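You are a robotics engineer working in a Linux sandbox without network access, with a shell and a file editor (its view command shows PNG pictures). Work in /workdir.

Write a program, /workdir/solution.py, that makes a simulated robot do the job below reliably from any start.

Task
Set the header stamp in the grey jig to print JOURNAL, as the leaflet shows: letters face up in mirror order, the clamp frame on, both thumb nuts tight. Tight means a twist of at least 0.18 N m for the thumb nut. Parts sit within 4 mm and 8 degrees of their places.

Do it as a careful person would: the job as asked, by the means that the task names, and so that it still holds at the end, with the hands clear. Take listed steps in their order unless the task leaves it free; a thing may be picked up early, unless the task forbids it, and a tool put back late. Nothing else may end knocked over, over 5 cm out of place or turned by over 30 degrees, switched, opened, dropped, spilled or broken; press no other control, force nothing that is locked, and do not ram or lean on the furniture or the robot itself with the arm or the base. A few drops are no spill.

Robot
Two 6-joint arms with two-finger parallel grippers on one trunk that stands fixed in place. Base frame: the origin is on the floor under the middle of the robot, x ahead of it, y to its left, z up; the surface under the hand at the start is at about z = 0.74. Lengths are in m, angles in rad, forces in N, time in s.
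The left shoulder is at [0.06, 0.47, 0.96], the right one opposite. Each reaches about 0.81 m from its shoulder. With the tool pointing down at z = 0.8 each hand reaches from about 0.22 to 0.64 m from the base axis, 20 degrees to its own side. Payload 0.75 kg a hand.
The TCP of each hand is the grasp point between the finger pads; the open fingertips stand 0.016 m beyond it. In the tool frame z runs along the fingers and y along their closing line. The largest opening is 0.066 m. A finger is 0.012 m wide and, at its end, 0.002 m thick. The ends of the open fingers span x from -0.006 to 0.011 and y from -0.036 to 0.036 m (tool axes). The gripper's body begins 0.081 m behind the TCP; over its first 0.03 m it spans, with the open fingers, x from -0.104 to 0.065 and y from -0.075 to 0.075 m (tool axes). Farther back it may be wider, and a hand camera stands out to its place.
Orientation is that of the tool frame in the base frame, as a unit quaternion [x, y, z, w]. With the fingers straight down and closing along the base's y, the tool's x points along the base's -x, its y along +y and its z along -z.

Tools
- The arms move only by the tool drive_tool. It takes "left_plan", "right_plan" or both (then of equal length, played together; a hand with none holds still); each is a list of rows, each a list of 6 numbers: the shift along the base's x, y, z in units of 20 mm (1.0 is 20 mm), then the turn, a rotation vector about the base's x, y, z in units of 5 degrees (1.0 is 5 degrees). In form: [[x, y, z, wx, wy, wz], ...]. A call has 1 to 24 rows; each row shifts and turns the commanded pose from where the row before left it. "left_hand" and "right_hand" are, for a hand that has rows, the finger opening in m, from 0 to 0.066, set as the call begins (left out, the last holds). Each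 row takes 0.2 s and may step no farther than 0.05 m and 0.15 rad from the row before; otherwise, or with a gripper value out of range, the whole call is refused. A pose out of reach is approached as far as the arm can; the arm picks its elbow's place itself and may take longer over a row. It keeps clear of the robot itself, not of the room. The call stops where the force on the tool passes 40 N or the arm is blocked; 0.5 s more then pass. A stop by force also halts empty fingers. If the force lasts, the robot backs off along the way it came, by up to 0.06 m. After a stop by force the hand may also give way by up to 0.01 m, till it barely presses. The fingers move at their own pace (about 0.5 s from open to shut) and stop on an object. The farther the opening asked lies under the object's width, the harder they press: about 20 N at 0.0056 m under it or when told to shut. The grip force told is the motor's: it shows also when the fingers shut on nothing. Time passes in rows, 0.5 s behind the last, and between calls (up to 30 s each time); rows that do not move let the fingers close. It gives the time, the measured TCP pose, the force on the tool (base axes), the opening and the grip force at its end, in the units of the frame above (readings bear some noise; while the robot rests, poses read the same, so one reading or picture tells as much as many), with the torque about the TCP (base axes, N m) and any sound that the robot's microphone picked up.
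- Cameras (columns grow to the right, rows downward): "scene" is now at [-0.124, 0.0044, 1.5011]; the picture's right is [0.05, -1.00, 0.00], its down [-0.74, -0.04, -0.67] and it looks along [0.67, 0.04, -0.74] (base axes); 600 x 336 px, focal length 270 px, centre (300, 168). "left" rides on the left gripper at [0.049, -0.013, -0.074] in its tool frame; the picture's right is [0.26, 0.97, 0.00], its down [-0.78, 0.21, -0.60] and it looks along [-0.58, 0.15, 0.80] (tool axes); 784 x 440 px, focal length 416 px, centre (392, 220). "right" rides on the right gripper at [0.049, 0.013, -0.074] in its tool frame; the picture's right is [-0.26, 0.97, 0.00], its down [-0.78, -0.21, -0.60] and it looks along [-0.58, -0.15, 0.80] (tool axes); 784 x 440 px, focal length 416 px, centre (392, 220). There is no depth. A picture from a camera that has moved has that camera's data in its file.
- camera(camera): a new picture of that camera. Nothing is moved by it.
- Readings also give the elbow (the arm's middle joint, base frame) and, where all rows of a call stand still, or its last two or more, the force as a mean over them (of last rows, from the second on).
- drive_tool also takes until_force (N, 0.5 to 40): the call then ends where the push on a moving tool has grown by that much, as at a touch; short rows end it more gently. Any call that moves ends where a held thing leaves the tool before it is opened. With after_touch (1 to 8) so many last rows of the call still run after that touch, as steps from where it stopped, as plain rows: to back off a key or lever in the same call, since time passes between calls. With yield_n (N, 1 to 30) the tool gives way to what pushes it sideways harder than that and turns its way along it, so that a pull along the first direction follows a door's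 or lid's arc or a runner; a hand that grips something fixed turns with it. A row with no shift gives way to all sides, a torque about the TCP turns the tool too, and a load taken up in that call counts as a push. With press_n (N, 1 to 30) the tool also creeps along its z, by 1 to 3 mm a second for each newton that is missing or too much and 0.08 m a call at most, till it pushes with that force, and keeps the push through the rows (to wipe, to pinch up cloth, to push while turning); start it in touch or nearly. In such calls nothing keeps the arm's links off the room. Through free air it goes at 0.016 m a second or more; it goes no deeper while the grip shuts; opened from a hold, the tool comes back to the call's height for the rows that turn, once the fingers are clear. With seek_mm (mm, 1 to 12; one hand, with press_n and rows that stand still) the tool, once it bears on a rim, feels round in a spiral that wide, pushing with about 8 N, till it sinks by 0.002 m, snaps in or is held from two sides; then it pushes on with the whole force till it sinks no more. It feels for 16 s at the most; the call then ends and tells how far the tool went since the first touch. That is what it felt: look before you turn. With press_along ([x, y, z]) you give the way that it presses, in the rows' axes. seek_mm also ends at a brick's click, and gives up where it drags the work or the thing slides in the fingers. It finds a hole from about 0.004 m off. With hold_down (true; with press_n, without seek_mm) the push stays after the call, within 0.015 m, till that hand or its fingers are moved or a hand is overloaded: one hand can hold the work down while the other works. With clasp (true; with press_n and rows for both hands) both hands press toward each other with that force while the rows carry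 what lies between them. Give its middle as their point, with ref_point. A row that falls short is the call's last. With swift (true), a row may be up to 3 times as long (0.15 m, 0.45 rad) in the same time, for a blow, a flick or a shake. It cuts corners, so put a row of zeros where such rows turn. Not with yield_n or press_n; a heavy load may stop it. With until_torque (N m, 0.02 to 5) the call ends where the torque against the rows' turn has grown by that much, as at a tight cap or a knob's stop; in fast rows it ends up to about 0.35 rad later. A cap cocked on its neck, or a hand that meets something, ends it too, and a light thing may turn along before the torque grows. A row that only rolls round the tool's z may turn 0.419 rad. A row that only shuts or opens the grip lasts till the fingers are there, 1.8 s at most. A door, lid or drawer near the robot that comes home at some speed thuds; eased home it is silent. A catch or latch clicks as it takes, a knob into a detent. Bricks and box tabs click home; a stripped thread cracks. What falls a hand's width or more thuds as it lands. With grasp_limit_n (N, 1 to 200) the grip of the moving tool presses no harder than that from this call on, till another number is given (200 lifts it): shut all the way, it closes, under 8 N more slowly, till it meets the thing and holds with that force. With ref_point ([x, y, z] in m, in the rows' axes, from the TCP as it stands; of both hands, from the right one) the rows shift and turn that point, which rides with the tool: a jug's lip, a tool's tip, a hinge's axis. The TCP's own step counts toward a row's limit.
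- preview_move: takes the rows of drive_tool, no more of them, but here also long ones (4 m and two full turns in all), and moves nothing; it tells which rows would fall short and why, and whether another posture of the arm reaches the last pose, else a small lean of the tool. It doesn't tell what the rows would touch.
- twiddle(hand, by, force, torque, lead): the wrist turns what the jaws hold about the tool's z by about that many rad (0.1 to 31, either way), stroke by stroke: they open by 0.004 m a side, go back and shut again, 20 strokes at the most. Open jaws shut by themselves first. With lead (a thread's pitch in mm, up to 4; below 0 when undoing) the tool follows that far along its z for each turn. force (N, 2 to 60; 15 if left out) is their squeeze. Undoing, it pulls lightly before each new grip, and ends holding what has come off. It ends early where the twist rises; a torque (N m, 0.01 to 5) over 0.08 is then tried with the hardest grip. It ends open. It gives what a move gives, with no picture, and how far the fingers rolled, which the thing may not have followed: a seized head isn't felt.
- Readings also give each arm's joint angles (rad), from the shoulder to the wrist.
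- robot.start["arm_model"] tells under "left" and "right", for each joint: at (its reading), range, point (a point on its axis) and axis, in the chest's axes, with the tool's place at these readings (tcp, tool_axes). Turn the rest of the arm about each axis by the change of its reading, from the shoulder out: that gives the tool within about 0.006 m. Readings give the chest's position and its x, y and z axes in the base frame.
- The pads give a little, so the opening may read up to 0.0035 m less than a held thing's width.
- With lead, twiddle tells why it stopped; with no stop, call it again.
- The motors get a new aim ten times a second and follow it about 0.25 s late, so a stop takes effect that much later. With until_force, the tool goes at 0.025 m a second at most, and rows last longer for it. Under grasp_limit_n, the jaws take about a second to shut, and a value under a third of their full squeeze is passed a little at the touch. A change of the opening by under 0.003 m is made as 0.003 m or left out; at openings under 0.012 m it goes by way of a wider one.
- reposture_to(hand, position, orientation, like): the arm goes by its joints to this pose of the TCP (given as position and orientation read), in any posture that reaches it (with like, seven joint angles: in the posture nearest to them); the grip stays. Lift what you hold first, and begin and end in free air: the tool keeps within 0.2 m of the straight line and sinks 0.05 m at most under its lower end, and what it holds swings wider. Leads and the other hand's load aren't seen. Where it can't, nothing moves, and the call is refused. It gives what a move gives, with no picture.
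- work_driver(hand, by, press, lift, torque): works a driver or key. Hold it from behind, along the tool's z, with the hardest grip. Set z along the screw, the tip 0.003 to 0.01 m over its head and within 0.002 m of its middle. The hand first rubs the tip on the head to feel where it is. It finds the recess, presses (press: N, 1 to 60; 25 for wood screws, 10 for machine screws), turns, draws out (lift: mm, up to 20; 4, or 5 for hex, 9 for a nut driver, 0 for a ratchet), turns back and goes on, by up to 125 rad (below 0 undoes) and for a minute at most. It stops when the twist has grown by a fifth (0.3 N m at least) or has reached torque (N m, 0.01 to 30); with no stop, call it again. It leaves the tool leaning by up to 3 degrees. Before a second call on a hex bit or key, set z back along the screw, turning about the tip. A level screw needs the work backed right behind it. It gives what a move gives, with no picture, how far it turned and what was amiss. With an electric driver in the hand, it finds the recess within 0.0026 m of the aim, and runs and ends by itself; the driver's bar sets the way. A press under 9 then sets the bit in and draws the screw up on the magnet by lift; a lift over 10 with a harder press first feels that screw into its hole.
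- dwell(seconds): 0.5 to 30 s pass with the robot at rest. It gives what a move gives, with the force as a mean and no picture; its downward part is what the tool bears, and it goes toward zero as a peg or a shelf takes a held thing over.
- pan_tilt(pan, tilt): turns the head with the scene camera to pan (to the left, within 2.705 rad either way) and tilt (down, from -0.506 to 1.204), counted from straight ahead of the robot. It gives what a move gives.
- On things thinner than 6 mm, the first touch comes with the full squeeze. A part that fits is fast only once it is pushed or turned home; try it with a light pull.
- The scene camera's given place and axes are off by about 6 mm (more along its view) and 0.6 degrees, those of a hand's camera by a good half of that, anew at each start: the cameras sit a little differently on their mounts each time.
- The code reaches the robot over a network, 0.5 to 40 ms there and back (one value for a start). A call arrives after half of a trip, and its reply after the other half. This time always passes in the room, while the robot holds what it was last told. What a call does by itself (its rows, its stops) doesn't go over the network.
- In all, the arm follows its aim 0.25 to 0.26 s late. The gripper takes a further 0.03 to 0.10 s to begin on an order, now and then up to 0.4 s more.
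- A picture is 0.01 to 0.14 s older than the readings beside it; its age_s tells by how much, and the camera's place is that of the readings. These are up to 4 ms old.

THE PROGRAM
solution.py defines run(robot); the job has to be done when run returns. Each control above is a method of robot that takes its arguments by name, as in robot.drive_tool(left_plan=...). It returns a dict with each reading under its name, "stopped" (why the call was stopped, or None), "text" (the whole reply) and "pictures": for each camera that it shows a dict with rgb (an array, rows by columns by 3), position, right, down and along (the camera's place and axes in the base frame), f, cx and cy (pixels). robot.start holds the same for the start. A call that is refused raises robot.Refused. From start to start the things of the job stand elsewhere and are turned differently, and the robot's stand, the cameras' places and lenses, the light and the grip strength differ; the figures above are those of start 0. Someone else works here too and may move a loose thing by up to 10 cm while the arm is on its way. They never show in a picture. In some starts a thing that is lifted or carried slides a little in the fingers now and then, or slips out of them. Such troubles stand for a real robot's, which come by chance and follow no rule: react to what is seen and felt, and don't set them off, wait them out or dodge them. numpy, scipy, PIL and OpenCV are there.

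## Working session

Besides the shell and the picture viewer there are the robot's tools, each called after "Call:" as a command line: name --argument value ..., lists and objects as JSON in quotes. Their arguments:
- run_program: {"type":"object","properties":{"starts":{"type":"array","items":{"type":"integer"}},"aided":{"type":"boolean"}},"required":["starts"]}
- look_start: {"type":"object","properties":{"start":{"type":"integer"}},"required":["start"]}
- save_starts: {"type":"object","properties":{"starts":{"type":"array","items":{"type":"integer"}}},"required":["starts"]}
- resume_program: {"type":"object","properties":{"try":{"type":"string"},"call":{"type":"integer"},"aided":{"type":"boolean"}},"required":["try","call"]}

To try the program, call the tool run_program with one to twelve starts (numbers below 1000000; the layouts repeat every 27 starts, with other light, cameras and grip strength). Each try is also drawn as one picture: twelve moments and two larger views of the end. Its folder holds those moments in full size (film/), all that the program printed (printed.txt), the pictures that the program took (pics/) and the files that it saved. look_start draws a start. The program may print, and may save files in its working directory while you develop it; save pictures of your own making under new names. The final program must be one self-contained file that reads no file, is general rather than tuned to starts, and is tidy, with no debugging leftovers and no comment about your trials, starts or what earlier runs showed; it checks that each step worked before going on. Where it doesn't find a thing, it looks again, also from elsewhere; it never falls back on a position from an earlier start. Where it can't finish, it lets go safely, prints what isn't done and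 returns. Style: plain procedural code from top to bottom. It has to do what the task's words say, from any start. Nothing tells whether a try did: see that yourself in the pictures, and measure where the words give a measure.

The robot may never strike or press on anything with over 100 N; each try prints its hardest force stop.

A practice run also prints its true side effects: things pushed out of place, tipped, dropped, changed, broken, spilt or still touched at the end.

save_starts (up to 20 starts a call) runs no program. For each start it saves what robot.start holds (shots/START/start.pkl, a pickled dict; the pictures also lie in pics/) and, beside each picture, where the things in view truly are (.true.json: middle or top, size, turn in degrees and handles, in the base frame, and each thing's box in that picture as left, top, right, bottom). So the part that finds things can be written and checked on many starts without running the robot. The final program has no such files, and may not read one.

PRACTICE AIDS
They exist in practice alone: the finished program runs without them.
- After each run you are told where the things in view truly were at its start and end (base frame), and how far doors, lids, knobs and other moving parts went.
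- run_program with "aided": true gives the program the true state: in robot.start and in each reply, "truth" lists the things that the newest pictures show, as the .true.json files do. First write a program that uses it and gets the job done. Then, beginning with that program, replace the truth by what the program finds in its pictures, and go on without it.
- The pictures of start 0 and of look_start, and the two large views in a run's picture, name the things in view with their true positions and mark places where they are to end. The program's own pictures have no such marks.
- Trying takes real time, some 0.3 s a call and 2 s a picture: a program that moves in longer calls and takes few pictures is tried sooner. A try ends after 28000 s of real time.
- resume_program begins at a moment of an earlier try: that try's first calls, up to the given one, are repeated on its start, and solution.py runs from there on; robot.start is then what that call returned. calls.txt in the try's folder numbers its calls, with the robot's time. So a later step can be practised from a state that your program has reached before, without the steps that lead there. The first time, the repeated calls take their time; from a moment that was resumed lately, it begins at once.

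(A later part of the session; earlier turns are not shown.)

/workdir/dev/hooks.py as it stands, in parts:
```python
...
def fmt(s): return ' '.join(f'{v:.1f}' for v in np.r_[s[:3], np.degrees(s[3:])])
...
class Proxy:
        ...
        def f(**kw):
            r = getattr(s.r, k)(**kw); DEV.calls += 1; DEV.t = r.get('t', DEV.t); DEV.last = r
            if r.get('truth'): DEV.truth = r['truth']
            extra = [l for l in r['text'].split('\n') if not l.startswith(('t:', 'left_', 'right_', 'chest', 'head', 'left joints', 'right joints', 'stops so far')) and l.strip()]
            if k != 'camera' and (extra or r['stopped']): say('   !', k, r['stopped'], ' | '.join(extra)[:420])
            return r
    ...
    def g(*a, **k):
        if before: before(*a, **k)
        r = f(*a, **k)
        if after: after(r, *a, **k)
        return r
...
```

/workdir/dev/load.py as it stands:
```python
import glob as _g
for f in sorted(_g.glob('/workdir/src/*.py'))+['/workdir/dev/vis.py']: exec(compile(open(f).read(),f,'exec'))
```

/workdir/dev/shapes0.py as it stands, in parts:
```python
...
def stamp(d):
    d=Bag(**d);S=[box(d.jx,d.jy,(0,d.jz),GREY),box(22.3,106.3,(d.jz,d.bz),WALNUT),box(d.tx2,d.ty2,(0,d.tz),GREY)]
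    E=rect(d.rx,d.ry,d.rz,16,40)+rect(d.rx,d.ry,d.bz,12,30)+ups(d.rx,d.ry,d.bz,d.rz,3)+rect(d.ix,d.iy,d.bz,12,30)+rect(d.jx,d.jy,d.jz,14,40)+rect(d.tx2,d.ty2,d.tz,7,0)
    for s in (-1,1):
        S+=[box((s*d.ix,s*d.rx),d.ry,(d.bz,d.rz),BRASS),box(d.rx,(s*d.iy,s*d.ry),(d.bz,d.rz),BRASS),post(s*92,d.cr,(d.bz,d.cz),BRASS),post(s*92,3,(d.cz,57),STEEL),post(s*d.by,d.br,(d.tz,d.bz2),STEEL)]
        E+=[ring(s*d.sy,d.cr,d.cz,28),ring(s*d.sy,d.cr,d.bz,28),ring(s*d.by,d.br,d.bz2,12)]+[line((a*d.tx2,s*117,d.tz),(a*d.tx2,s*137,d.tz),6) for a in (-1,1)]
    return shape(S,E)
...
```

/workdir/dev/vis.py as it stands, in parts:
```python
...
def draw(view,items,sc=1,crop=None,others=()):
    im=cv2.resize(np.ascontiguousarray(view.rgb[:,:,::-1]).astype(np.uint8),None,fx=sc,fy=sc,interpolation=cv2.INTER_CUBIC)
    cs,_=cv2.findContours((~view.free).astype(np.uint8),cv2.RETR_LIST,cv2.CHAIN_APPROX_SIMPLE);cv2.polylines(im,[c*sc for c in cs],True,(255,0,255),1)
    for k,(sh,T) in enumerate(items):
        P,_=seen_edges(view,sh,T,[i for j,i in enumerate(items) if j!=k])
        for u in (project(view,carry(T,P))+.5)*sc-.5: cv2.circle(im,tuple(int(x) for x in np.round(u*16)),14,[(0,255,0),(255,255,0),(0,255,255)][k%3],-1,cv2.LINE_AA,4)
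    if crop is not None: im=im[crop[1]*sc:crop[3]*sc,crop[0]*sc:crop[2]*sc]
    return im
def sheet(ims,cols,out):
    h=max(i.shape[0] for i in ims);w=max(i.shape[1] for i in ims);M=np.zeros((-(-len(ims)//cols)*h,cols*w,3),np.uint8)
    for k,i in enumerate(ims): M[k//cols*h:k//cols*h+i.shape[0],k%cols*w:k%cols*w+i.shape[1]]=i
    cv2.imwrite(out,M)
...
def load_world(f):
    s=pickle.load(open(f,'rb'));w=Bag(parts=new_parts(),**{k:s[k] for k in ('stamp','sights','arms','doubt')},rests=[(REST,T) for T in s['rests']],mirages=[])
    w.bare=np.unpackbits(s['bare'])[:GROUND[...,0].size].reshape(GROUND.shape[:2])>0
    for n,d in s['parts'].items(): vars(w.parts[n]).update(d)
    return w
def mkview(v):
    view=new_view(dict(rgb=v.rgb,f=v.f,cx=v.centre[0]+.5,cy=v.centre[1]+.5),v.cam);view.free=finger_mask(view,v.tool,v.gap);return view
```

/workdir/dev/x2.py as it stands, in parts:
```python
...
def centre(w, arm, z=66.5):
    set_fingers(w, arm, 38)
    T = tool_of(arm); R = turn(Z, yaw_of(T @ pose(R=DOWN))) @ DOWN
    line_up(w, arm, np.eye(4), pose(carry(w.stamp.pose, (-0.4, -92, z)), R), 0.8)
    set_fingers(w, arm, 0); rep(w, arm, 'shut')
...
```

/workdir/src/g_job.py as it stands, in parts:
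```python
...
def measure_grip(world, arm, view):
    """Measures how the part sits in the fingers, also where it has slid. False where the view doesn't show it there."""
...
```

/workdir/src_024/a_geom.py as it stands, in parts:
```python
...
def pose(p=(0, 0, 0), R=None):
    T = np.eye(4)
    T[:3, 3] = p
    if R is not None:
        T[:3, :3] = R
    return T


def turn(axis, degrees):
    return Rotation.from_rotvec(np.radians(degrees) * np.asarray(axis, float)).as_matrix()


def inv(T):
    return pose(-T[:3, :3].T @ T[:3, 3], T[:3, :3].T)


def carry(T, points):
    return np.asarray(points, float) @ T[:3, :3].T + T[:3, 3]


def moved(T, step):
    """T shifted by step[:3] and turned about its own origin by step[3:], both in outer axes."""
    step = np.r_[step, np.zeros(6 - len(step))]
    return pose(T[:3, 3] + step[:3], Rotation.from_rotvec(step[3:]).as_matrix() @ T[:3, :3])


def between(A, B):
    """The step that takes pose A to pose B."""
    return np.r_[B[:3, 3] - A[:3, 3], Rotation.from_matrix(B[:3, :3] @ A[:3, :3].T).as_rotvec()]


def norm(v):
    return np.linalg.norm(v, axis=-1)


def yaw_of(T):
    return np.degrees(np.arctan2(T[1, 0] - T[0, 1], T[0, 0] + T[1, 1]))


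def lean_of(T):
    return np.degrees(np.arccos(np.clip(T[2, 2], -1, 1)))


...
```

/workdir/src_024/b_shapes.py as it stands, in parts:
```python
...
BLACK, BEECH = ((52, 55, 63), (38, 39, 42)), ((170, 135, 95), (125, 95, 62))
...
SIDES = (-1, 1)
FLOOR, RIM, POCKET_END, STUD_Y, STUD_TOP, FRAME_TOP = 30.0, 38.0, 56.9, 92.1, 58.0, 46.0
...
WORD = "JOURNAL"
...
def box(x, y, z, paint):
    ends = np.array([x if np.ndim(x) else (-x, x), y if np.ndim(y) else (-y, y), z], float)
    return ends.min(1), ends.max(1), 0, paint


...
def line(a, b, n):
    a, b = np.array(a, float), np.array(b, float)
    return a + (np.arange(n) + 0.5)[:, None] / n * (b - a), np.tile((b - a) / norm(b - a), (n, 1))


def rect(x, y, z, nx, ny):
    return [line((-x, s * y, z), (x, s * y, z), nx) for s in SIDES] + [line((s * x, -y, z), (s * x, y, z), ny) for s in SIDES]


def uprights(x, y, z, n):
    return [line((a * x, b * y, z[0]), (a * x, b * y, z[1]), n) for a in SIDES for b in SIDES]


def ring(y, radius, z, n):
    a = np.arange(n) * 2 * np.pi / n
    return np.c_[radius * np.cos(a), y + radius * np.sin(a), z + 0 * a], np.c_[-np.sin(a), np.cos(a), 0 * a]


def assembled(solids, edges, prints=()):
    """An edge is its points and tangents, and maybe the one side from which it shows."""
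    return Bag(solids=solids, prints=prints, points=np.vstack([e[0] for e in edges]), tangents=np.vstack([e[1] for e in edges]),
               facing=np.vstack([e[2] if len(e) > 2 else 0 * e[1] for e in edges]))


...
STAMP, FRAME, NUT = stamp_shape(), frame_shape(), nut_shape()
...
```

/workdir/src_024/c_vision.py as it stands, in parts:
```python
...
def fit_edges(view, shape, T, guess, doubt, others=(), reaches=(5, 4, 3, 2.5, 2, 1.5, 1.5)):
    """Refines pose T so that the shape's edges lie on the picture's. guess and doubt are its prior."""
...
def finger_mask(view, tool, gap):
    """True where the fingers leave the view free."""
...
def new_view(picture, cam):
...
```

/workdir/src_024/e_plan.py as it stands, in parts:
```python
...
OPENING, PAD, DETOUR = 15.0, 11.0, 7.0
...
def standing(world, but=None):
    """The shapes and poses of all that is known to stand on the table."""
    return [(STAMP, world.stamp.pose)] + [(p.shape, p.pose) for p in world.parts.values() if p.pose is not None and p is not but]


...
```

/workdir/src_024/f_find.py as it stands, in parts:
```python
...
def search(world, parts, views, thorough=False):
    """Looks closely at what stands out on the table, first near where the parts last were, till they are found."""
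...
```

```bash
cd /workdir && grep -v "      miss \|  stamp \|travel\|fingers\|line_up True\|refind\|SEATED.*False\|roll 0\.\| plan" runs/025_start47/log.txt | cut -c1-130 | awk -F'[][ ]' '$2>=0' | grep -v "sink\|swing 1\|swing 3\|noticed" | head -90
```

```text
[4 8s]  scan ['510.0 21.0 740.0 0.0 0.0 0.0', '615.0 21.0 740.0 0.0 0.0 0.0', '615.0 -140.0 740.0 0.0 0.0 0.0']
[33 76s] STAMP True 517.9 23.2 740.0 0.0 0.0 0.2 [array([ 15.43,   0.56,   0.26, -25.73,  10.79,  -6.13,   1.76,   1.03,   0.18,  
[36 81s]  scan ['603.0 23.2 748.0 0.0 0.0 1.0', '603.0 153.2 748.0 0.0 0.0 1.0', '652.0 -116.8 748.0 0.0 0.0 36.0']
[50 124s] PART J real 200s cpu 38s
[58 148s]   grip True score 0.70 alike 0.00 n 75 moved 0.1 -0.5 -0.6 1.0 0.1 -0.1 gap 18.9 | truth-est [-3.1  0.1  1.1] yaw -0.0 t
[73 174s]   grip True score 0.63 alike 0.00 n 71 moved -0.0 0.3 -0.0 -0.1 0.1 -0.1 gap 18.9 | truth-est [-5.3 -3.8 -0.6] yaw -1.1 
[83 187s]  SEATED J True 1.4 2.8 0.5 0.0 0.1 -0.3 in stamp 1.4 -48.1 30.5 0.0 0.1 -0.3
[83 187s] DONE J True
[83 187s] PART O real 298s cpu 46s
[91 205s]   grip True score 0.82 alike 0.00 n 43 moved -0.1 -0.1 0.4 0.1 -0.1 -0.3 gap 18.9 | truth-est [-3.7 -2.9  0.1] yaw -0.2 
[109 236s]   grip True score 0.82 alike 0.00 n 89 moved 0.3 -0.5 -0.4 0.2 -0.2 0.2 gap 18.9 | truth-est [-3.1 -2.3  0.2] yaw -0.6 
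[121 251s]  SEATED O True -0.5 -0.7 0.0 -1.2 -0.0 0.1 in stamp -0.5 -34.0 30.0 -1.2 -0.0 0.1
[121 251s] DONE O True
[121 251s] PART U real 409s cpu 57s
[130 273s]   grip True score 0.75 alike 0.00 n 83 moved 0.6 -0.1 0.2 -0.1 0.1 0.1 gap 18.7 | truth-est [-2.7 -1.7  0.2] yaw -1.0 t
[145 299s]   grip True score 0.89 alike 0.00 n 90 moved -0.1 -0.4 -0.1 0.2 0.2 -0.2 gap 18.7 | truth-est [-3.8 -2.2  0.3] yaw -0.4
[158 318s]  SEATED U True 0.5 1.0 -0.3 -0.7 -0.1 0.3 in stamp 0.5 -16.6 29.7 -0.7 -0.1 0.3
[158 318s] DONE U True
[158 318s] PART R real 515s cpu 66s
[166 338s]   grip True score 0.63 alike 0.00 n 79 moved -0.2 0.8 -1.0 1.1 -0.0 -0.1 gap 18.9 | truth-est [-4.2 -2.  -1.5] yaw -0.7
[180 362s]   grip True score 0.84 alike 0.00 n 73 moved -1.4 -0.7 1.1 -0.1 0.3 -0.2 gap 18.9 | truth-est [-3.9 -2.8  0.1] yaw -1.1
[190 375s]  SEATED R True 0.3 -1.2 1.5 -1.8 -0.4 -0.2 in stamp 0.3 -3.4 31.5 -1.8 -0.4 -0.2
[190 375s] DONE R True
[190 375s] PART N real 603s cpu 74s
[200 394s]   grip True score 0.71 alike 0.00 n 109 moved 0.6 -0.3 0.6 -0.1 -0.3 0.2 gap 18.9 | truth-est [-4.7 -2.7 -0.8] yaw -0.8
[216 420s]  SEATED N True 0.4 0.9 0.2 0.1 -0.2 0.5 in stamp 0.4 14.6 30.2 0.1 -0.2 0.5
[216 420s]  SEATED N True 0.4 0.9 0.2 0.1 -0.2 0.5 in stamp 0.4 14.6 30.2 0.1 -0.2 0.5
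[216 420s] DONE N True
[216 420s] PART A real 677s cpu 79s
[223 433s]   grip True score 0.83 alike 0.00 n 75 moved -0.9 -0.7 1.1 -0.1 -0.6 0.2 gap 18.9 | truth-est [-2.8 -2.   0.7] yaw -1.2
[235 449s]  SEATED A True 0.2 -0.8 -0.3 -1.2 -0.0 -0.5 in stamp 0.2 30.4 29.7 -1.2 -0.0 -0.5
[235 449s] DONE A True
[235 449s] PART L real 725s cpu 82s
[244 465s]   grip True score 0.88 alike 0.00 n 74 moved -0.2 0.3 0.3 -0.1 0.3 -0.3 gap 18.9 | truth-est [-2.4 -2.7 -0.8] yaw -0.1 
[252 475s]  SEATED L True 0.5 0.7 0.6 0.0 -0.1 -0.2 in stamp 0.5 47.2 30.6 0.0 -0.1 -0.2
[252 475s] DONE L True
[254 480s] ROW True
[254 480s] PART frame real 771s cpu 87s
[262 500s]   grip True score 0.84 alike 0.00 n 116 moved 0.3 0.2 -1.8 -0.1 1.3 0.2 gap 47.5 | truth-est [-3.3 -1.3  2.2] yaw -0.1 
[278 529s]   grip True score 0.85 alike 0.00 n 125 moved -0.5 0.1 -0.2 0.0 0.8 0.3 gap 39.3 | truth-est [-3.5 -2.9 -0.2] yaw -0.4 
[284 539s]    line_up False -1.0 1.7 -4.5 0.2 0.1 0.1 z 67.0
[286 542s]   grip True score 0.77 alike 0.00 n 127 moved 0.1 -0.4 -2.0 -0.7 -2.7 -0.3 gap 39.1 | truth-est [-3.7 -3.  -1.4] yaw -1
[294 552s]  SEATED frame True 0.7 -0.3 -0.2 0.3 -0.3 -0.2 in stamp 0.7 -0.3 37.8 0.3 -0.3 -0.2
[294 552s] DONE frame True
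[294 552s] PART first nut real 887s cpu 96s
[304 578s]   grip True score 0.71 alike 0.00 n 94 moved -0.2 -0.2 0.0 -0.1 1.8 -0.0 gap 24.1 | truth-est [-2.8 -1.2 -0.2] yaw -55.
[318 604s]   grip True score 0.69 alike 0.00 n 97 moved -0.3 0.6 -0.3 -1.0 0.6 0.0 gap 24.8 | truth-est [-3.6 -2.6 -0.7] yaw -55.3
[327 618s]  SEATED first nut True -0.8 -0.2 1.2 -0.6 0.3 -169.9 in stamp -0.8 -92.3 53.2 -0.6 0.3 -169.9
[327 618s] DONE first nut True
[327 618s] PART first nut real 990s cpu 107s
[335 634s]    roll 5.70 True q5 2.84 twist 0.06 gap 24.1 pads [  0.  -91.4  52.4]
[344 652s]    roll 5.70 True q5 2.84 twist 0.06 gap 24.1 pads [ -0.1 -91.5  54.7]
[351 669s]    roll 5.70 True q5 2.84 twist 0.10 gap 24.1 pads [  0.  -91.2  54. ]
[357 682s]    roll 5.70 True q5 2.84 twist 0.06 gap 24.1 pads [  0.3 -91.4  53.2]
[363 696s]    roll 5.70 True q5 2.84 twist 0.04 gap 24.4 pads [ -0.5 -92.6  53.4]
[369 711s]    roll 5.70 True q5 2.84 twist 0.03 gap 24.3 pads [  0.3 -91.5  53.5]
[375 722s]    ! drive_tool stopped in row 10 (right hand): the torque grew by the amount asked; the commanded pose is now the meas
[375 722s]    roll 5.70 False q5 0.22 twist -0.07 gap 24.4 pads [ -1.2 -92.2  54.3]
[416 765s]    ! drive_tool None right hand out of reach, approached as far as the arm can: row 1 (row 1: the arm is stretched; sho
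[426 776s]  TWIST 0.38
[430 780s] TIGHT first nut True ('-0.0 -91.5 46.5 0.0 0.1 -0.4', '| truth-est [-3.9 -3.5 -1. ] yaw -74.0 tilt 0') [-164.0, 16.0]
[430 780s] PART second nut real 1256s cpu 108s
[437 794s]   grip True score 0.67 alike 0.00 n 96 moved -1.4 -1.8 1.3 -2.2 1.7 0.0 gap 24.3 | truth-est [-2.  -0.6 -0.3] yaw -75.2
[452 823s]   grip True score 0.74 alike 0.00 n 93 moved -0.6 1.6 0.1 0.6 1.8 0.0 gap 24.8 | truth-est [-1.7 -3.1 -0.4] yaw -74.4 t
[462 841s]  SEATED second nut True -0.1 0.1 0.7 -0.0 0.8 -50.0 in stamp -0.1 92.2 52.7 0.0 0.8 -50.0
[462 841s] DONE second nut True
[462 841s] PART second nut real 1356s cpu 118s
[474 864s]    roll 5.70 True q5 2.84 twist -0.02 gap 24.8 pads [-0.9 92.2 53.6]
[481 878s]    roll 5.70 True q5 2.84 twist 0.07 gap 24.9 pads [ 0.5 91.9 56.1]
[487 892s]    roll 5.70 True q5 2.84 twist 0.03 gap 24.8 pads [-0.1 92.  55.2]
[495 909s]    roll 5.70 True q5 2.84 twist 0.06 gap 24.1 pads [ 0.8 91.6 55.4]
[501 922s]    roll 5.70 True q5 2.84 twist 0.01 gap 24.1 pads [-0.3 91.9 54.9]
[508 938s]    roll 5.70 True q5 2.84 twist 0.06 gap 24.3 pads [-1.3 92.2 52.6]
[514 948s]    ! drive_tool stopped in row 11 (left hand): the torque grew by the amount asked; the commanded pose is now the measu
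[514 948s]    roll 5.70 False q5 0.87 twist -0.25 gap 24.1 pads [-0.7 91.7 56.1]
[561 992s]  TWIST 0.42
[565 996s] TIGHT second nut True ('0.2 92.8 46.9 0.1 -0.2 -0.4', '| truth-est [-2.7 -3.8 -1.4] yaw 34.0 tilt 0') [-164.0, -56.0]
[567 1004s] END real 1635s cpu 119s
```

```bash
cd /workdir && cat dev/vis.py | head -40; cat > dev/t5.py <<'EOF'
# in-hand frame fits: score landscape
exec(open('/workdir/dev/load.py').read())
import pickle,sys,time
np.set_printoptions(precision=1,suppress=True,linewidth=200)
def mk(v):
    view=new_view(dict(rgb=v.rgb,f=v.f,cx=v.centre[0]+.5,cy=v.centre[1]+.5),v.cam); view.free=finger_mask(view,v.tool,v.gap); return view
V=pickle.load(open('runs/025_start28/views.pkl','rb'))
for v in V:
    if v.call in (33,70,107,160,194,196,199,204,213):
        print(v.call,[ (t['name'],t['centre'],t['yaw'],t.get('tilt')) for t in v.truth if t['name'] in('header stamp block','clamp frame')])
print(V[-1].truth[0])
EOF
python3 dev/t5.py
```

```text
import json,pickle,sys,time,glob
def loadpic(f):
    d=json.load(open(f[:-4]+'.json'));d['rgb']=cv2.imread(f)[:,:,::-1];return d
def camof(d): return pose(np.array(d['position'])*1000,Rotation.from_matrix(np.array([d['right'],d['down'],d['along']]).T).as_matrix())
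def draw(view,items,sc=1,crop=None,others=()):
    im=cv2.resize(np.ascontiguousarray(view.rgb[:,:,::-1]).astype(np.uint8),None,fx=sc,fy=sc,interpolation=cv2.INTER_CUBIC)
    cs,_=cv2.findContours((~view.free).astype(np.uint8),cv2.RETR_LIST,cv2.CHAIN_APPROX_SIMPLE);cv2.polylines(im,[c*sc for c in cs],True,(255,0,255),1)
    for k,(sh,T) in enumerate(items):
        P,_=seen_edges(view,sh,T,[i for j,i in enumerate(items) if j!=k])
        for u in (project(view,carry(T,P))+.5)*sc-.5: cv2.circle(im,tuple(int(x) for x in np.round(u*16)),14,[(0,255,0),(255,255,0),(0,255,255)][k%3],-1,cv2.LINE_AA,4)
    if crop is not None: im=im[crop[1]*sc:crop[3]*sc,crop[0]*sc:crop[2]*sc]
    return im
def sheet(ims,cols,out):
    h=max(i.shape[0] for i in ims);w=max(i.shape[1] for i in ims);M=np.zeros((-(-len(ims)//cols)*h,cols*w,3),np.uint8)
    for k,i in enumerate(ims): M[k//cols*h:k//cols*h+i.shape[0],k%cols*w:k%cols*w+i.shape[1]]=i
    cv2.imwrite(out,M)
np.set_printoptions(precision=2,suppress=True,linewidth=200)
def fmt(s): return np.round(np.r_[s[:3],np.degrees(s[3:])],2)
def load_world(f):
    s=pickle.load(open(f,'rb'));w=Bag(parts=new_parts(),**{k:s[k] for k in ('stamp','sights','arms','doubt')},rests=[(REST,T) for T in s['rests']],mirages=[])
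    w.bare=np.unpackbits(s['bare'])[:GROUND[...,0].size].reshape(GROUND.shape[:2])>0
    for n,d in s['parts'].items(): vars(w.parts[n]).update(d)
    return w
def mkview(v):
    view=new_view(dict(rgb=v.rgb,f=v.f,cx=v.centre[0]+.5,cy=v.centre[1]+.5),v.cam);view.free=finger_mask(view,v.tool,v.gap);return view
33 [('clamp frame', [0.551, 0.005, 0.758], -98.0, 0), ('header stamp block', [0.465, 0.02, 0.772], -90.0, 0)]
70 [('clamp frame', [0.551, 0.005, 0.758], -98.0, 0), ('header stamp block', [0.465, 0.02, 0.772], -90.0, 0)]
107 [('clamp frame', [0.551, 0.005, 0.758], -98.0, 0), ('header stamp block', [0.465, 0.02, 0.772], -90.0, 0)]
160 [('clamp frame', [0.551, 0.005, 0.758], -98.0, 0), ('header stamp block', [0.465, 0.02, 0.772], -90.0, 0)]
194 [('clamp frame', [0.551, 0.005, 0.758], -98.0, 0), ('header stamp block', [0.465, 0.02, 0.772], -90.0, 0)]
196 [('clamp frame', [0.551, 0.005, 0.758], -98.0, 0), ('header stamp block', [0.465, 0.02, 0.772], -90.0, 0)]
199 [('clamp frame', [0.551, 0.005, 0.758], -98.0, 0), ('header stamp block', [0.465, 0.02, 0.772], -90.0, 0)]
204 [('clamp frame', [0.467, 0.022, 0.827], -90.0, 2), ('header stamp block', [0.465, 0.02, 0.772], -90.0, 0)]
213 [('clamp frame', [0.466, 0.022, 0.83], -90.0, 3), ('header stamp block', [0.465, 0.021, 0.772], -90.0, 0)]
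{'name': 'letter block', 'centre': [0.511, -0.063, 0.759], 'size': [0.012, 0.028, 0.033], 'yaw': 172.0, 'tilt': 88, 'foot_top_z': [0.747, 0.771]}
```

```bash
cd /workdir && cat > dev/t5.py <<'EOF'
# reference poses for in-hand frame views
exec(open('/workdir/dev/load.py').read())
import re
out=[]
for run in ['015_start9','015_start22','024_start14','025_start47','025_start28']:
    V={v.call:v for v in pickle.load(open(f'runs/{run}/views.pkl','rb'))}
    L=open(f'runs/{run}/log.txt').read().split('\n'); inframe=False; n=0
    for l in L:
        if 'PART ' in l: inframe='PART frame' in l
        m=re.search(r'plan (left|right) .*tool in part \[(.*?)\] z \[(.*?)\] x \[(.*?)\]',l)
        if m: p,z,x=[np.array(g.split(),float) for g in m.groups()[1:]]
        m=re.match(r'\[(\d+) .*grip (True|False) score (\S+) .*moved (.*) gap',l)
        if m and inframe and int(m[1]) in V and int(m[1])<(830 if run=='025_start28' else 9999):
            v=V[int(m[1])]; n+=1
            if run=='025_start28' and n>8 and n%3: continue
            z/=norm(z); x=x-z*(x@z); x/=norm(x); guess=v.tool@inv(pose(p,np.c_[x,np.cross(z,x),z]))
            t=[t for t in v.truth if t['name']=='clamp frame']
            if not t: continue
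            t=t[0]; view=mkview(v); rng=np.random.default_rng(0); axes=np.kron(np.eye(2),v.tool[:3,:3])
            D=axes@np.diag(np.r_[3,0.8,3,0.03,0.1,0.03]**2)@axes.T
            guess=moved(guess,np.r_[np.array(m[4].split(),float)[:3],np.radians(np.array(m[4].split(),float)[3:])])
            fits=[fit_edges(view,FRAME,moved(guess,rng.multivariate_normal(np.zeros(6),D*0.35)),guess,4*D) for _ in range(50)]
            b=max(fits,key=lambda f:f.score); b=fit_edges(view,FRAME,b.pose,b.pose,4*D,(),(2,1.5,1.5))
            print(run,m[1],'was',m[3],'best %.2f'%b.score,'n',b.count,'d',fmt(between(guess,b.pose)),'truth-est',np.round(np.array(t['centre'])*1000-carry(b.pose,4*Z),1),'tilt',t['tilt'],'%.1f'%lean_of(b.pose),flush=True)
            out.append((run,v,b.pose,b.score))
pickle.dump(out,open('dev/frames.pkl','wb'))
EOF
time python3 dev/t5.py
```

```text
015_start9 335 was 0.83 best 0.83 n 117 d [ 0.04 -0.11 -0.14 -0.05 -0.43  0.01] truth-est [ 5.7  2.1 -0.9] tilt 1 1.7
015_start9 365 was 0.77 best 0.78 n 149 d [ 0.06  0.15  0.25  0.06 -0.67  0.16] truth-est [ 7.6  3.1 -0.2] tilt 0 0.5
015_start9 373 was 0.84 best 0.88 n 170 d [-0.2  -0.34 -0.87 -0.46  1.06  0.39] truth-est [7.2 3.5 0.9] tilt 1 1.6
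015_start22 236 was 0.81 best 0.83 n 167 d [ 0.38  0.27  0.98  0.55  0.83 -0.05] truth-est [ 0.6  2.5 -0.4] tilt 0 0.9
015_start22 256 was 0.82 best 0.84 n 173 d [-0.04  0.52  0.15 -0.19 -1.41  0.2 ] truth-est [0.8 1.7 0.6] tilt 1 1.9
024_start14 241 was 0.77 best 0.77 n 128 d [ 0.13 -0.01  0.51  0.32 -0.34 -0.04] truth-est [ 1.9  1.4 -0.4] tilt 0 4.2
024_start14 256 was 0.92 best 0.93 n 150 d [-0.02 -0.1  -0.04 -0.36  0.16  0.03] truth-est [ 2.6 -0.9  1.8] tilt 0 1.7
025_start47 262 was 0.84 best 0.91 n 113 d [-0.18  0.69  0.14 -0.13  0.43 -0.16] truth-est [-3.3 -2.1  2.4] tilt 0 1.4
025_start47 278 was 0.85 best 0.92 n 125 d [-0.44  0.29 -1.4   0.97  0.68 -0.18] truth-est [-3.1 -3.2  1.3] tilt 1 2.4
025_start47 286 was 0.77 best 0.80 n 129 d [-0.25  0.04 -1.75  1.03  1.38  0.49] truth-est [-3.4 -3.   0.4] tilt 1 1.5
025_start28 204 was 0.66 best 0.82 n 114 d [ 0.41  0.91 -0.28 -0.39  1.59 -0.16] truth-est [-1.8  0.   1.8] tilt 2 1.9
025_start28 213 was 0.86 best 0.89 n 131 d [-0.66 -0.42 -2.01 -1.03  2.26  0.89] truth-est [-2.4 -0.2  2. ] tilt 3 4.4
025_start28 223 was 0.70 best 0.87 n 109 d [-0.8  -1.63 -2.11 -2.67  1.53  0.83] truth-est [-2.3  0.1  1.9] tilt 5 6.0
025_start28 232 was 0.73 best 0.86 n 109 d [-0.21 -2.11 -0.83 -0.78  1.09  0.15] truth-est [-2.  -0.2  1. ] tilt 5 4.8
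025_start28 243 was 0.78 best 0.83 n 107 d [ 0.05 -1.85 -0.71 -0.81  0.66 -0.1 ] truth-est [-2.2 -0.5  2. ] tilt 3 3.6
025_start28 252 was 0.83 best 0.87 n 101 d [-0.35 -2.92 -0.82 -2.47  1.14 -0.16] truth-est [-2.  -0.4  0.3] tilt 6 4.7
025_start28 267 was 0.81 best 0.91 n 129 d [-0.28 -0.36 -1.65 -0.94  1.32  0.33] truth-est [-2.6  0.2  1.7] tilt 2 3.3
025_start28 278 was 0.75 best 0.86 n 108 d [-0.18 -1.9  -1.8  -0.96  1.88 -0.16] truth-est [-1.7 -0.6  2.6] tilt 3 4.4
025_start28 290 was 0.70 best 0.94 n 110 d [-0.16 -2.02 -1.57  0.09  1.63 -0.12] truth-est [-2.5 -0.9  1.7] tilt 3 2.5
025_start28 325 was 0.87 best 0.86 n 119 d [-0.39 -0.08 -0.09  1.33 -0.04  0.92] truth-est [-2.8 -0.3  1.4] tilt 6 6.1
025_start28 345 was 0.83 best 0.87 n 119 d [-0.27 -1.98 -1.51 -6.02  0.44 -0.25] truth-est [-2.5 -0.5  1. ] tilt 1 2.8
025_start28 382 was 0.74 best 0.83 n 114 d [ 0.   -3.93  0.67 -0.26 -0.78  0.32] truth-est [-2.2 -1.  -0.1] tilt 6 6.2
025_start28 421 was 0.78 best 0.80 n 127 d [ 0.18  0.3  -0.33 -0.93  0.43 -0.64] truth-est [-3.6 -8.1 -0.2] tilt 6 5.4
025_start28 454 was 0.70 best 0.91 n 139 d [-0.61 -4.65 -1.63 -1.12  1.75  0.49] truth-est [-3.3 -0.3  1.4] tilt 2 2.3
025_start28 494 was 0.68 best 0.78 n 113 d [-0.59 -1.48  0.35 -0.51  1.92  0.45] truth-est [-2.6 -7.1 -0.3] tilt 4 2.3
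025_start28 520 was 0.84 best 0.90 n 135 d [-0.06 -2.71 -0.33 -0.09  0.07  0.25] truth-est [-2.3 -3.6  1.2] tilt 5 4.2
025_start28 550 was 0.74 best 0.88 n 207 d [-0.25 -4.37  0.81  0.24  2.51  0.09] truth-est [-3.4  0.3 -0.4] tilt 3 3.3
025_start28 585 was 0.41 best 0.69 n 207 d [ 0.32 -4.43  0.57 -4.83 -1.96 -0.23] truth-est [-3.6 -7.2  0.6] tilt 5 5.1
025_start28 618 was 0.73 best 0.91 n 150 d [-0.4  -5.48 -2.04  1.65  0.07 -0.22] truth-est [-2.9 -1.1  2.1] tilt 0 1.5
025_start28 649 was 0.75 best 0.83 n 140 d [ 0.16 -1.46  0.14  0.73 -0.53  0.21] truth-est [-2.5 -1.6  2.3] tilt 3 3.0
025_start28 682 was 0.80 best 0.89 n 150 d [-0.47  0.78 -1.81  0.75  2.03 -0.09] truth-est [-2.6 -0.8  1.6] tilt 1 2.6
025_start28 708 was 0.83 best 0.88 n 123 d [ 0.07  2.49  0.22 -0.17 -0.19 -0.  ] truth-est [-2.5  3.7  2.3] tilt 5 6.6
025_start28 771 was 0.71 best 0.80 n 128 d [ 0.11  4.71  0.42  0.05 -0.53  0.34] truth-est [-2.4  0.1  0.1] tilt 1 1.5
025_start28 816 was 0.78 best 0.92 n 138 d [ 0.09  3.55  0.12 -0.1   0.01  0.06] truth-est [-2.7 -0.4  1.9] tilt 0 1.9
real	1m5.648s
user	0m58.051s
sys	0m4.299s
```

```bash
cd /workdir && cat > dev/t6.py <<'EOF'
exec(open('/workdir/dev/load.py').read())
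F=pickle.load(open('dev/frames.pkl','rb'))
ims=[]
for k in map(int,sys.argv[1:]):
    run,v,T,s=F[k]; view=mkview(v); view.rgb=np.clip(255*(view.rgb/255)**0.6,0,255)
    ims.append(draw(view,[(FRAME,T)],2,(230,0,600,440)))
sheet(ims,len(ims),'v/a.png')
EOF
python3 dev/t6.py 10 18
```

```text
(no output)
```

View /workdir/v/a.png

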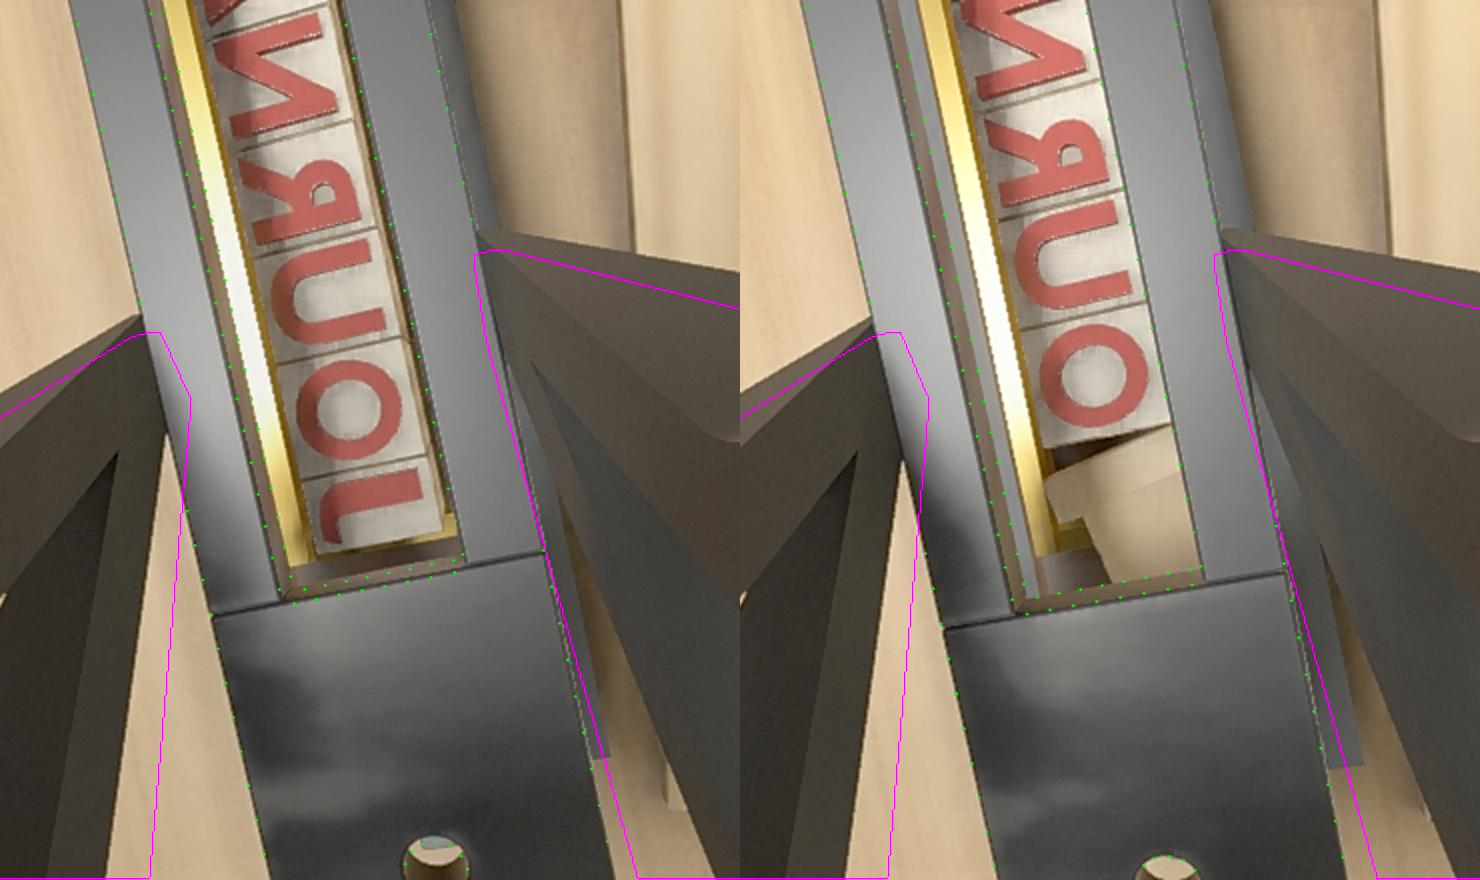

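```bash
cd /workdir && cat > dev/t7.py <<'EOF'
exec(open('/workdir/dev/load.py').read())
F=pickle.load(open('dev/frames.pkl','rb'))
OFF={'015_start9':(6.8,3.2),'015_start22':(0.9,2.0),'024_start14':(2.3,0.2),'025_start47':(-3.2,-2.9),'025_start28':(-3.0,-0.2)}
def frame2(ny=50):
    solids, edges = [], uprights(19.9, 106, (0.2, 7.7), 3)
    for z in (0.2, 7.7):
        edges += rect(19.9, 106, z, 20, 50) + rect(10.95, 57.85, z, 12, 30)
    for s in SIDES:
        solids += [box((s * 10.95, s * 19.9), 106, (0.2, 7.7), BLACK), box(19.9, (s * 57.85, s * 106), (0.2, 7.7), BLACK)]
        edges += [ring(s * STUD_Y, 3.7, 7.7, 24)] + [line((a * 11.5, s * 57.85, 7.7), (a * 19.5, s * 57.85, 7.7), 6) for a in SIDES]
    return assembled(solids, edges)
F2=frame2()
def squared(grip):
    axis = grip[:3, np.abs(grip[1, :3]).argmax()]
    return moved(pose(PAD * Z), np.r_[0, 0, 0, np.cross(axis, Y) * np.sign(axis[1])]) @ pose(-PAD * Z) @ grip
def old(view,tool,grip):
    arm=Bag(grip=grip,load=Bag(shape=FRAME)); globals()['tool_of']=lambda a:tool
    measure_grip(None,arm,view); return arm.grip,0
def new(view,tool,grip,shape=F2,sq=0.006):
    guess,axes=tool@squared(grip),np.kron(np.eye(2),tool[:3,:3])
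    doubt=axes@np.diag(np.r_[4,0.6,3,sq,0.1,sq]**2)@axes.T
    pads=pose(carry(tool,PAD*Z),tool[:3,:3])
    starts=[pads@pose((x,0,z),turn(Y,a))@inv(pads)@guess for x in np.arange(-9,9.1,1.5) for z in (-2.5,0,2.5) for a in (-4,0,4)]
    fits=[fit_edges(view,shape,T,guess,doubt,(),(5,4,2.5)) for T in starts]
    fits=[fit_edges(view,shape,f.pose,guess,doubt,(),(2.5,2,1.5,1.5)) for f in sorted(fits,key=lambda f:-f.score)[:8]]
    b=max(fits,key=lambda f:f.score); return inv(tool)@b.pose,b.score
rng=np.random.default_rng(1); E={}
for run,v,T,s in F:
    view=mkview(v); t=[t for t in v.truth if t['name']=='clamp frame'][0]; c=np.array(t['centre'])*1000-np.r_[OFF[run],0]
    T0=moved(T,(c-carry(T,4*Z))*[0,1,0]*(abs(c-carry(T,4*Z))[1]>2.5))
    g=inv(v.tool)@T0; g=pose(PAD*Z)@pose(rng.normal(size=3)*[1.8,0.3,1.5],turn(Y,rng.normal()*2))@pose(-PAD*Z)@g
    row=f'{run} {v.call}'
    for name,f in (('old',old),('new',new)):
        t0=time.time(); r,sc=f(view,v.tool,g); P=v.tool@r; e=c-carry(P,4*Z); pts=carry(P,FRAME.points)[:,2]
        ez=(t['foot_top_z'][1]-t['foot_top_z'][0])*1000-(pts.max()-pts.min()+.5) if 'foot_top_z' in t else np.nan
        E.setdefault(name,[]).append(np.r_[e,ez]); row+=f' | {name} {np.round(e,1)} span {ez:.1f} lean {lean_of(P):.1f}/{t["tilt"]} yaw {(t["yaw"]+90-yaw_of(P)+90)%180-90:.1f} s {sc:.2f} {time.time()-t0:.1f}s'
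    print(row,flush=True)
for n,e in E.items(): print(n,np.nanmean(e,0),np.nanstd(e,0))
EOF
time python3 dev/t7.py
```

```text
015_start9 335 | old [-1.1 -1.  -0.7] span -1.5 lean 1.4/1 yaw -0.1 s 0.00 0.0s | new [-1.1 -1.1 -1.1] span -1.2 lean 2.0/1 yaw -0.1 s 0.84 2.1s
015_start9 365 | old [ 0.8 -0.2 -0.4] span -0.3 lean 0.7/0 yaw -0.2 s 0.00 0.0s | new [ 0.2  0.1 -0.3] span 0.1 lean 0.6/0 yaw 0.2 s 0.78 1.7s
015_start9 373 | old [0.4 0.3 0.8] span -1.7 lean 1.5/1 yaw 0.1 s 0.00 0.0s | new [0.4 0.1 0.1] span 0.2 lean 0.8/1 yaw 0.1 s 0.85 1.8s
015_start22 236 | old [-0.3  0.5 -0.3] span -2.6 lean 1.1/0 yaw 0.2 s 0.00 0.0s | new [-0.2  0.4 -0.5] span -2.0 lean 0.6/0 yaw 0.2 s 0.82 1.5s
015_start22 256 | old [-0.1 -0.5  0.4] span -1.0 lean 2.3/1 yaw -0.2 s 0.00 0.0s | new [-0.2  0.2  0.7] span -0.4 lean 0.5/1 yaw -0.1 s 0.84 1.8s
024_start14 241 | old [-0.8  1.1  1.2] span -5.7 lean 6.3/0 yaw -0.0 s 0.00 0.0s | new [-0.5  1.2  0.2] span -2.9 lean 2.9/0 yaw -0.1 s 0.73 1.5s
024_start14 256 | old [-0.  -5.1  4. ] span -17.5 lean 4.7/0 yaw -0.1 s 0.00 0.0s | new [-0.1 -0.8  0.2] span -0.7 lean 0.6/0 yaw -0.0 s 0.85 1.5s
025_start47 262 | old [-0.8  0.6  5.4] span -2.2 lean 2.6/0 yaw -0.1 s 0.00 0.0s | new [-0.1  0.8  2.7] span -1.2 lean 1.7/0 yaw -0.1 s 0.84 1.6s
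025_start47 278 | old [ 0.2 -0.4  1.4] span -4.8 lean 2.5/1 yaw 0.0 s 0.00 0.0s | new [ 0.1 -0.   0.9] span -4.1 lean 1.6/1 yaw -0.0 s 0.87 1.8s
025_start47 286 | old [-0.6 -0.3  0.3] span -0.0 lean 0.0/1 yaw -1.0 s 0.00 0.0s | new [-0.2 -0.3  0.6] span -1.4 lean 0.7/1 yaw -0.7 s 0.82 1.7s
025_start28 204 | old [1.2 1.7 1.9] span -4.8 lean 2.1/2 yaw -0.4 s 0.00 0.0s | new [ 1.2 -0.4  1.6] span -2.9 lean 1.6/2 yaw -0.4 s 0.84 1.9s
025_start28 213 | old [ 0.6 -0.   2.1] span -5.7 lean 4.4/3 yaw 0.0 s 0.00 0.0s | new [ 0.4 -0.3  0.2] span -0.6 lean 2.2/3 yaw 0.0 s 0.82 1.6s
025_start28 223 | old [ 0.7 -0.4  1.8] span -5.0 lean 6.5/5 yaw 0.4 s 0.00 0.0s | new [0.7 0.2 1.6] span -4.9 lean 6.4/5 yaw 0.4 s 0.87 2.0s
025_start28 232 | old [ 1.1 -0.6  1.4] span -1.5 lean 5.5/5 yaw -0.2 s 0.00 0.0s | new [ 1.  -0.   0.8] span 1.8 lean 4.6/5 yaw -0.2 s 0.87 2.1s
025_start28 243 | old [0.8 0.1 1.9] span -0.8 lean 3.5/3 yaw 0.2 s 0.00 0.0s | new [0.8 0.2 1.9] span -5.1 lean 4.6/3 yaw -0.1 s 0.85 1.6s
025_start28 252 | old [ 1.  -0.2  0.6] span 2.2 lean 5.0/6 yaw 0.1 s 0.00 0.0s | new [ 1.1 -0.1  0.3] span -0.5 lean 5.8/6 yaw -0.3 s 0.83 1.7s
025_start28 267 | old [0.4 0.4 1.3] span -4.5 lean 3.1/2 yaw 0.3 s 0.00 0.0s | new [0.3 0.3 1.3] span -4.0 lean 2.4/2 yaw 0.3 s 0.87 2.1s
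025_start28 278 | old [ 1.4 -0.3  3.1] span -6.7 lean 4.7/3 yaw -0.0 s 0.00 2.0s | new [ 1.3 -0.4  2.7] span -5.6 lean 4.5/3 yaw -0.0 s 0.85 2.3s
025_start28 290 | old [ 0.5 -0.7  1.6] span 3.2 lean 2.5/3 yaw 0.2 s 0.00 0.1s | new [ 0.5 -0.8  1.5] span 3.9 lean 1.9/3 yaw 0.1 s 0.91 1.7s
025_start28 325 | old [0.2 0.5 1.4] span -0.6 lean 6.0/6 yaw -0.3 s 0.00 0.0s | new [ 0.2 -0.4  1.4] span -4.5 lean 6.9/6 yaw -0.6 s 0.87 1.6s
025_start28 345 | old [ 0.4  0.8 -1.2] span -3.3 lean 1.6/1 yaw -0.4 s 0.00 0.0s | new [0.6 0.3 0.8] span -6.8 lean 3.0/1 yaw -0.9 s 0.80 1.4s
025_start28 382 | old [ 0.7 -0.9 -0.5] span -2.2 lean 6.0/6 yaw -0.1 s 0.00 0.0s | new [ 0.8 -0.6  1.2] span -6.8 lean 7.2/6 yaw -0.3 s 0.78 1.5s
025_start28 421 | old [-0.6 -1.  -0.8] span 1.0 lean 5.4/6 yaw -0.0 s 0.00 0.0s | new [-0.6 -1.3 -0.8] span -1.2 lean 5.9/6 yaw -0.1 s 0.84 1.7s
025_start28 454 | old [-0.3 -0.   1.5] span 0.9 lean 2.4/2 yaw -0.6 s 0.00 0.0s | new [-0.4 -0.1 -0.4] span 1.1 lean 0.8/2 yaw -0.5 s 0.79 1.5s
025_start28 494 | old [ 0.3  1.  -0.6] span 1.4 lean 2.1/4 yaw -0.3 s 0.00 0.0s | new [ 0.3 -0.7 -1. ] span 1.5 lean 1.8/4 yaw -0.2 s 0.81 1.5s
025_start28 520 | old [0.7 0.6 1.4] span 2.6 lean 4.2/5 yaw 0.0 s 0.00 0.0s | new [ 0.7 -0.1  1. ] span 4.4 lean 3.6/5 yaw 0.1 s 0.84 1.7s
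025_start28 550 | old [-0.4  0.6 -0.5] span -0.3 lean 3.4/3 yaw -0.2 s 0.00 1.6s | new [-0.3 -1.1  0.2] span 1.7 lean 1.0/3 yaw -0.2 s 0.72 1.9s
025_start28 585 | old [-0.6  1.6 -0.3] span 0.3 lean 5.0/5 yaw 0.1 s 0.00 0.0s | new [-0.6  0.3 -0.2] span 0.2 lean 5.0/5 yaw 0.1 s 0.81 1.9s
025_start28 618 | old [ 0.1 -0.9  2.1] span -4.0 lean 1.5/0 yaw -0.2 s 0.00 0.0s | new [ 0.  -0.8  1.9] span -3.1 lean 1.1/0 yaw -0.2 s 0.90 1.8s
025_start28 649 | old [ 0.5 -2.1  1.4] span 0.9 lean 2.1/3 yaw -0.3 s 0.00 0.0s | new [ 0.4 -1.3  1.8] span -2.2 lean 3.4/3 yaw -0.4 s 0.82 1.8s
025_start28 682 | old [ 0.1  0.1 -0.1] span 0.7 lean 0.7/1 yaw -0.3 s 0.00 0.0s | new [ 0.1  0.1 -0.1] span 0.6 lean 0.7/1 yaw -0.3 s 0.80 2.3s
025_start28 708 | old [0.3 2.7 0.4] span -1.3 lean 5.7/5 yaw 0.2 s 0.00 0.0s | new [ 0.4 -0.3  1.3] span -4.4 lean 6.5/5 yaw 0.2 s 0.88 2.2s
025_start28 771 | old [ 0.6 -0.6  0.1] span 1.3 lean 1.4/1 yaw 0.1 s 0.00 0.0s | new [0.6 0.1 1.2] span 0.9 lean 2.0/1 yaw 0.0 s 0.85 2.4s
025_start28 816 | old [ 0.3 -1.1  1.9] span -5.2 lean 2.0/0 yaw 0.6 s 0.00 0.0s | new [ 0.2 -0.1  1.5] span -3.6 lean 1.2/0 yaw 0.6 s 0.89 2.4s
old [ 0.23 -0.11  1.01 -2.02] [0.61 1.27 1.41 3.75]
new [ 0.23 -0.2   0.74 -1.59] [0.55 0.56 0.96 2.78]
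real	1m9.822s
user	1m8.864s
sys	0m0.560s
```

```bash
cd /workdir && ls runs/015_start9/state* runs/015_start22/state* runs/025_start47/state* runs/025_start28/state* | tr '\n' ' '; cat > dev/t8.py <<'EOF'
exec(open('/workdir/dev/load.py').read())
F=pickle.load(open('dev/frames.pkl','rb'))
import os
for run,v,T,s in F:
    if v.call>400: continue
    S=sorted(int(f[6:-4]) for f in os.listdir(f'runs/{run}') if f.startswith('state_')); k=max(c for c in S if c<v.call)
    w=load_world(f'runs/{run}/state_{k}.pkl'); view=mkview(v)
    if abs(T[0,3]-w.stamp.pose[0,3])>10: continue
    d=[]; e=[]
    for L in WORD:
        p=w.parts[L]; f=fit_edges(view,p.shape,p.pose,p.pose,np.diag(np.r_[2,2,.5,.003,.003,.01]**2),[(FRAME,T)]+standing(w,p))
        if f.count>30 and f.score>.6:
            t=min((t for t in v.truth if t['name']=='letter block'),key=lambda t:norm(np.array(t['centre'])*1000-carry(f.pose,16.5*Z)))
            d.append(np.r_[(carry(f.pose,32*Z)-carry(p.pose,32*Z)),carry(inv(w.stamp.pose)@f.pose,32*Z)[0]]); e.append(np.array(t['centre'])*1000-carry(f.pose,32*Z))
    t=[t for t in v.truth if t['name']=='clamp frame'][0]
    print(run,v.call,len(d),'row moved',np.round(np.median(d,0),1) if d else None,'row truth-est',np.round(np.mean(e,0)[:2],1) if d else None,'frame truth-est',np.round(np.array(t['centre'])*1000-carry(T,4*Z),1),'in tool',np.round(carry(inv(T),v.tool[:3,3]),1))
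EOF
python3 dev/t8.py
```

```text
runs/015_start22/state_110.pkl runs/015_start22/state_127.pkl runs/015_start22/state_146.pkl runs/015_start22/state_187.pkl runs/015_start22/state_208.pkl runs/015_start22/state_226.pkl runs/015_start22/state_267.pkl runs/015_start22/state_298.pkl runs/015_start22/state_405.pkl runs/015_start22/state_474.pkl runs/015_start22/state_60.pkl runs/015_start22/state_91.pkl runs/015_start9/state_108.pkl runs/015_start9/state_124.pkl runs/015_start9/state_203.pkl runs/015_start9/state_267.pkl runs/015_start9/state_299.pkl runs/015_start9/state_323.pkl runs/015_start9/state_387.pkl runs/015_start9/state_428.pkl runs/015_start9/state_52.pkl runs/015_start9/state_537.pkl runs/015_start9/state_578.pkl runs/015_start9/state_88.pkl runs/025_start28/state_107.pkl runs/025_start28/state_142.pkl runs/025_start28/state_160.pkl runs/025_start28/state_178.pkl runs/025_start28/state_196.pkl runs/025_start28/state_52.pkl runs/025_start28/state_70.pkl runs/025_start28/state_90.pkl runs/025_start47/state_121.pkl runs/025_start47/state_158.pkl runs/025_start47/state_190.pkl runs/025_start47/state_216.pkl runs/025_start47/state_235.pkl runs/025_start47/state_254.pkl runs/025_start47/state_294.pkl runs/025_start47/state_327.pkl runs/025_start47/state_430.pkl runs/025_start47/state_462.pkl runs/025_start47/state_50.pkl runs/025_start47/state_83.pkl 015_start9 365 3 row moved [ 0.3 -0.6 -0.1 -0.9] row truth-est [6.6 2.3] frame truth-est [ 7.6  3.1 -0.2] in tool [  0.5 -13.8  16.1]
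015_start9 373 3 row moved [ 0.3 -0.7  0.  -0.8] row truth-est [7.  2.5] frame truth-est [7.2 3.5 0.9] in tool [  0.  -13.4  17.1]
015_start22 236 5 row moved [-0.2 -0.1 -0.1 -0.4] row truth-est [1.5 2.3] frame truth-est [ 0.6  2.5 -0.4] in tool [ -0.2 -12.5  18.1]
015_start22 256 4 row moved [ 0.5  0.8 -0.1 -0.2] row truth-est [2.2 2.1] frame truth-est [0.8 1.7 0.6] in tool [ 0.5 -3.2 14.8]
024_start14 256 5 row moved [-0.2 -0.1 -0.  -0.1] row truth-est [ 2.  -0.2] frame truth-est [ 2.6 -0.9  1.8] in tool [-0.1 14.  19. ]
025_start47 278 5 row moved [ 0.1 -0.1 -0.1  0.2] row truth-est [-3.2 -3.1] frame truth-est [-3.1 -3.2  1.3] in tool [-0.  13.6 19.2]
025_start47 286 1 row moved [-0.1  1.2  0.  -0. ] row truth-est [-2.6 -3.1] frame truth-est [-3.4 -3.   0.4] in tool [ 0.5 14.  21.6]
025_start28 204 5 row moved [ 0.1  0.3 -0.1  0.1] row truth-est [-3.4 -0.5] frame truth-est [-1.8  0.   1.8] in tool [  0.1 -37.2  18.4]
025_start28 213 0 row moved None row truth-est None frame truth-est [-2.4 -0.2  2. ] in tool [ -0.2 -38.1  17.7]
025_start28 223 0 row moved None row truth-est None frame truth-est [-2.3  0.1  1.9] in tool [  0.2 -37.5  16. ]
025_start28 232 0 row moved None row truth-est None frame truth-est [-2.  -0.2  1. ] in tool [  0.4 -37.6  15.3]
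025_start28 243 0 row moved None row truth-est None frame truth-est [-2.2 -0.5  2. ] in tool [  0.4 -38.   14. ]
025_start28 267 0 row moved None row truth-est None frame truth-est [-2.6  0.2  1.7] in tool [  0.  -36.9  16.6]
025_start28 278 0 row moved None row truth-est None frame truth-est [-1.7 -0.6  2.6] in tool [  0.2 -37.   15.4]
025_start28 290 0 row moved None row truth-est None frame truth-est [-2.5 -0.9  1.7] in tool [  0.2 -36.3  15.2]
025_start28 325 0 row moved None row truth-est None frame truth-est [-2.8 -0.3  1.4] in tool [  0.4 -26.1  16.8]
025_start28 382 0 row moved None row truth-est None frame truth-est [-2.2 -1.  -0.1] in tool [  0.8 -26.9  12.7]
```

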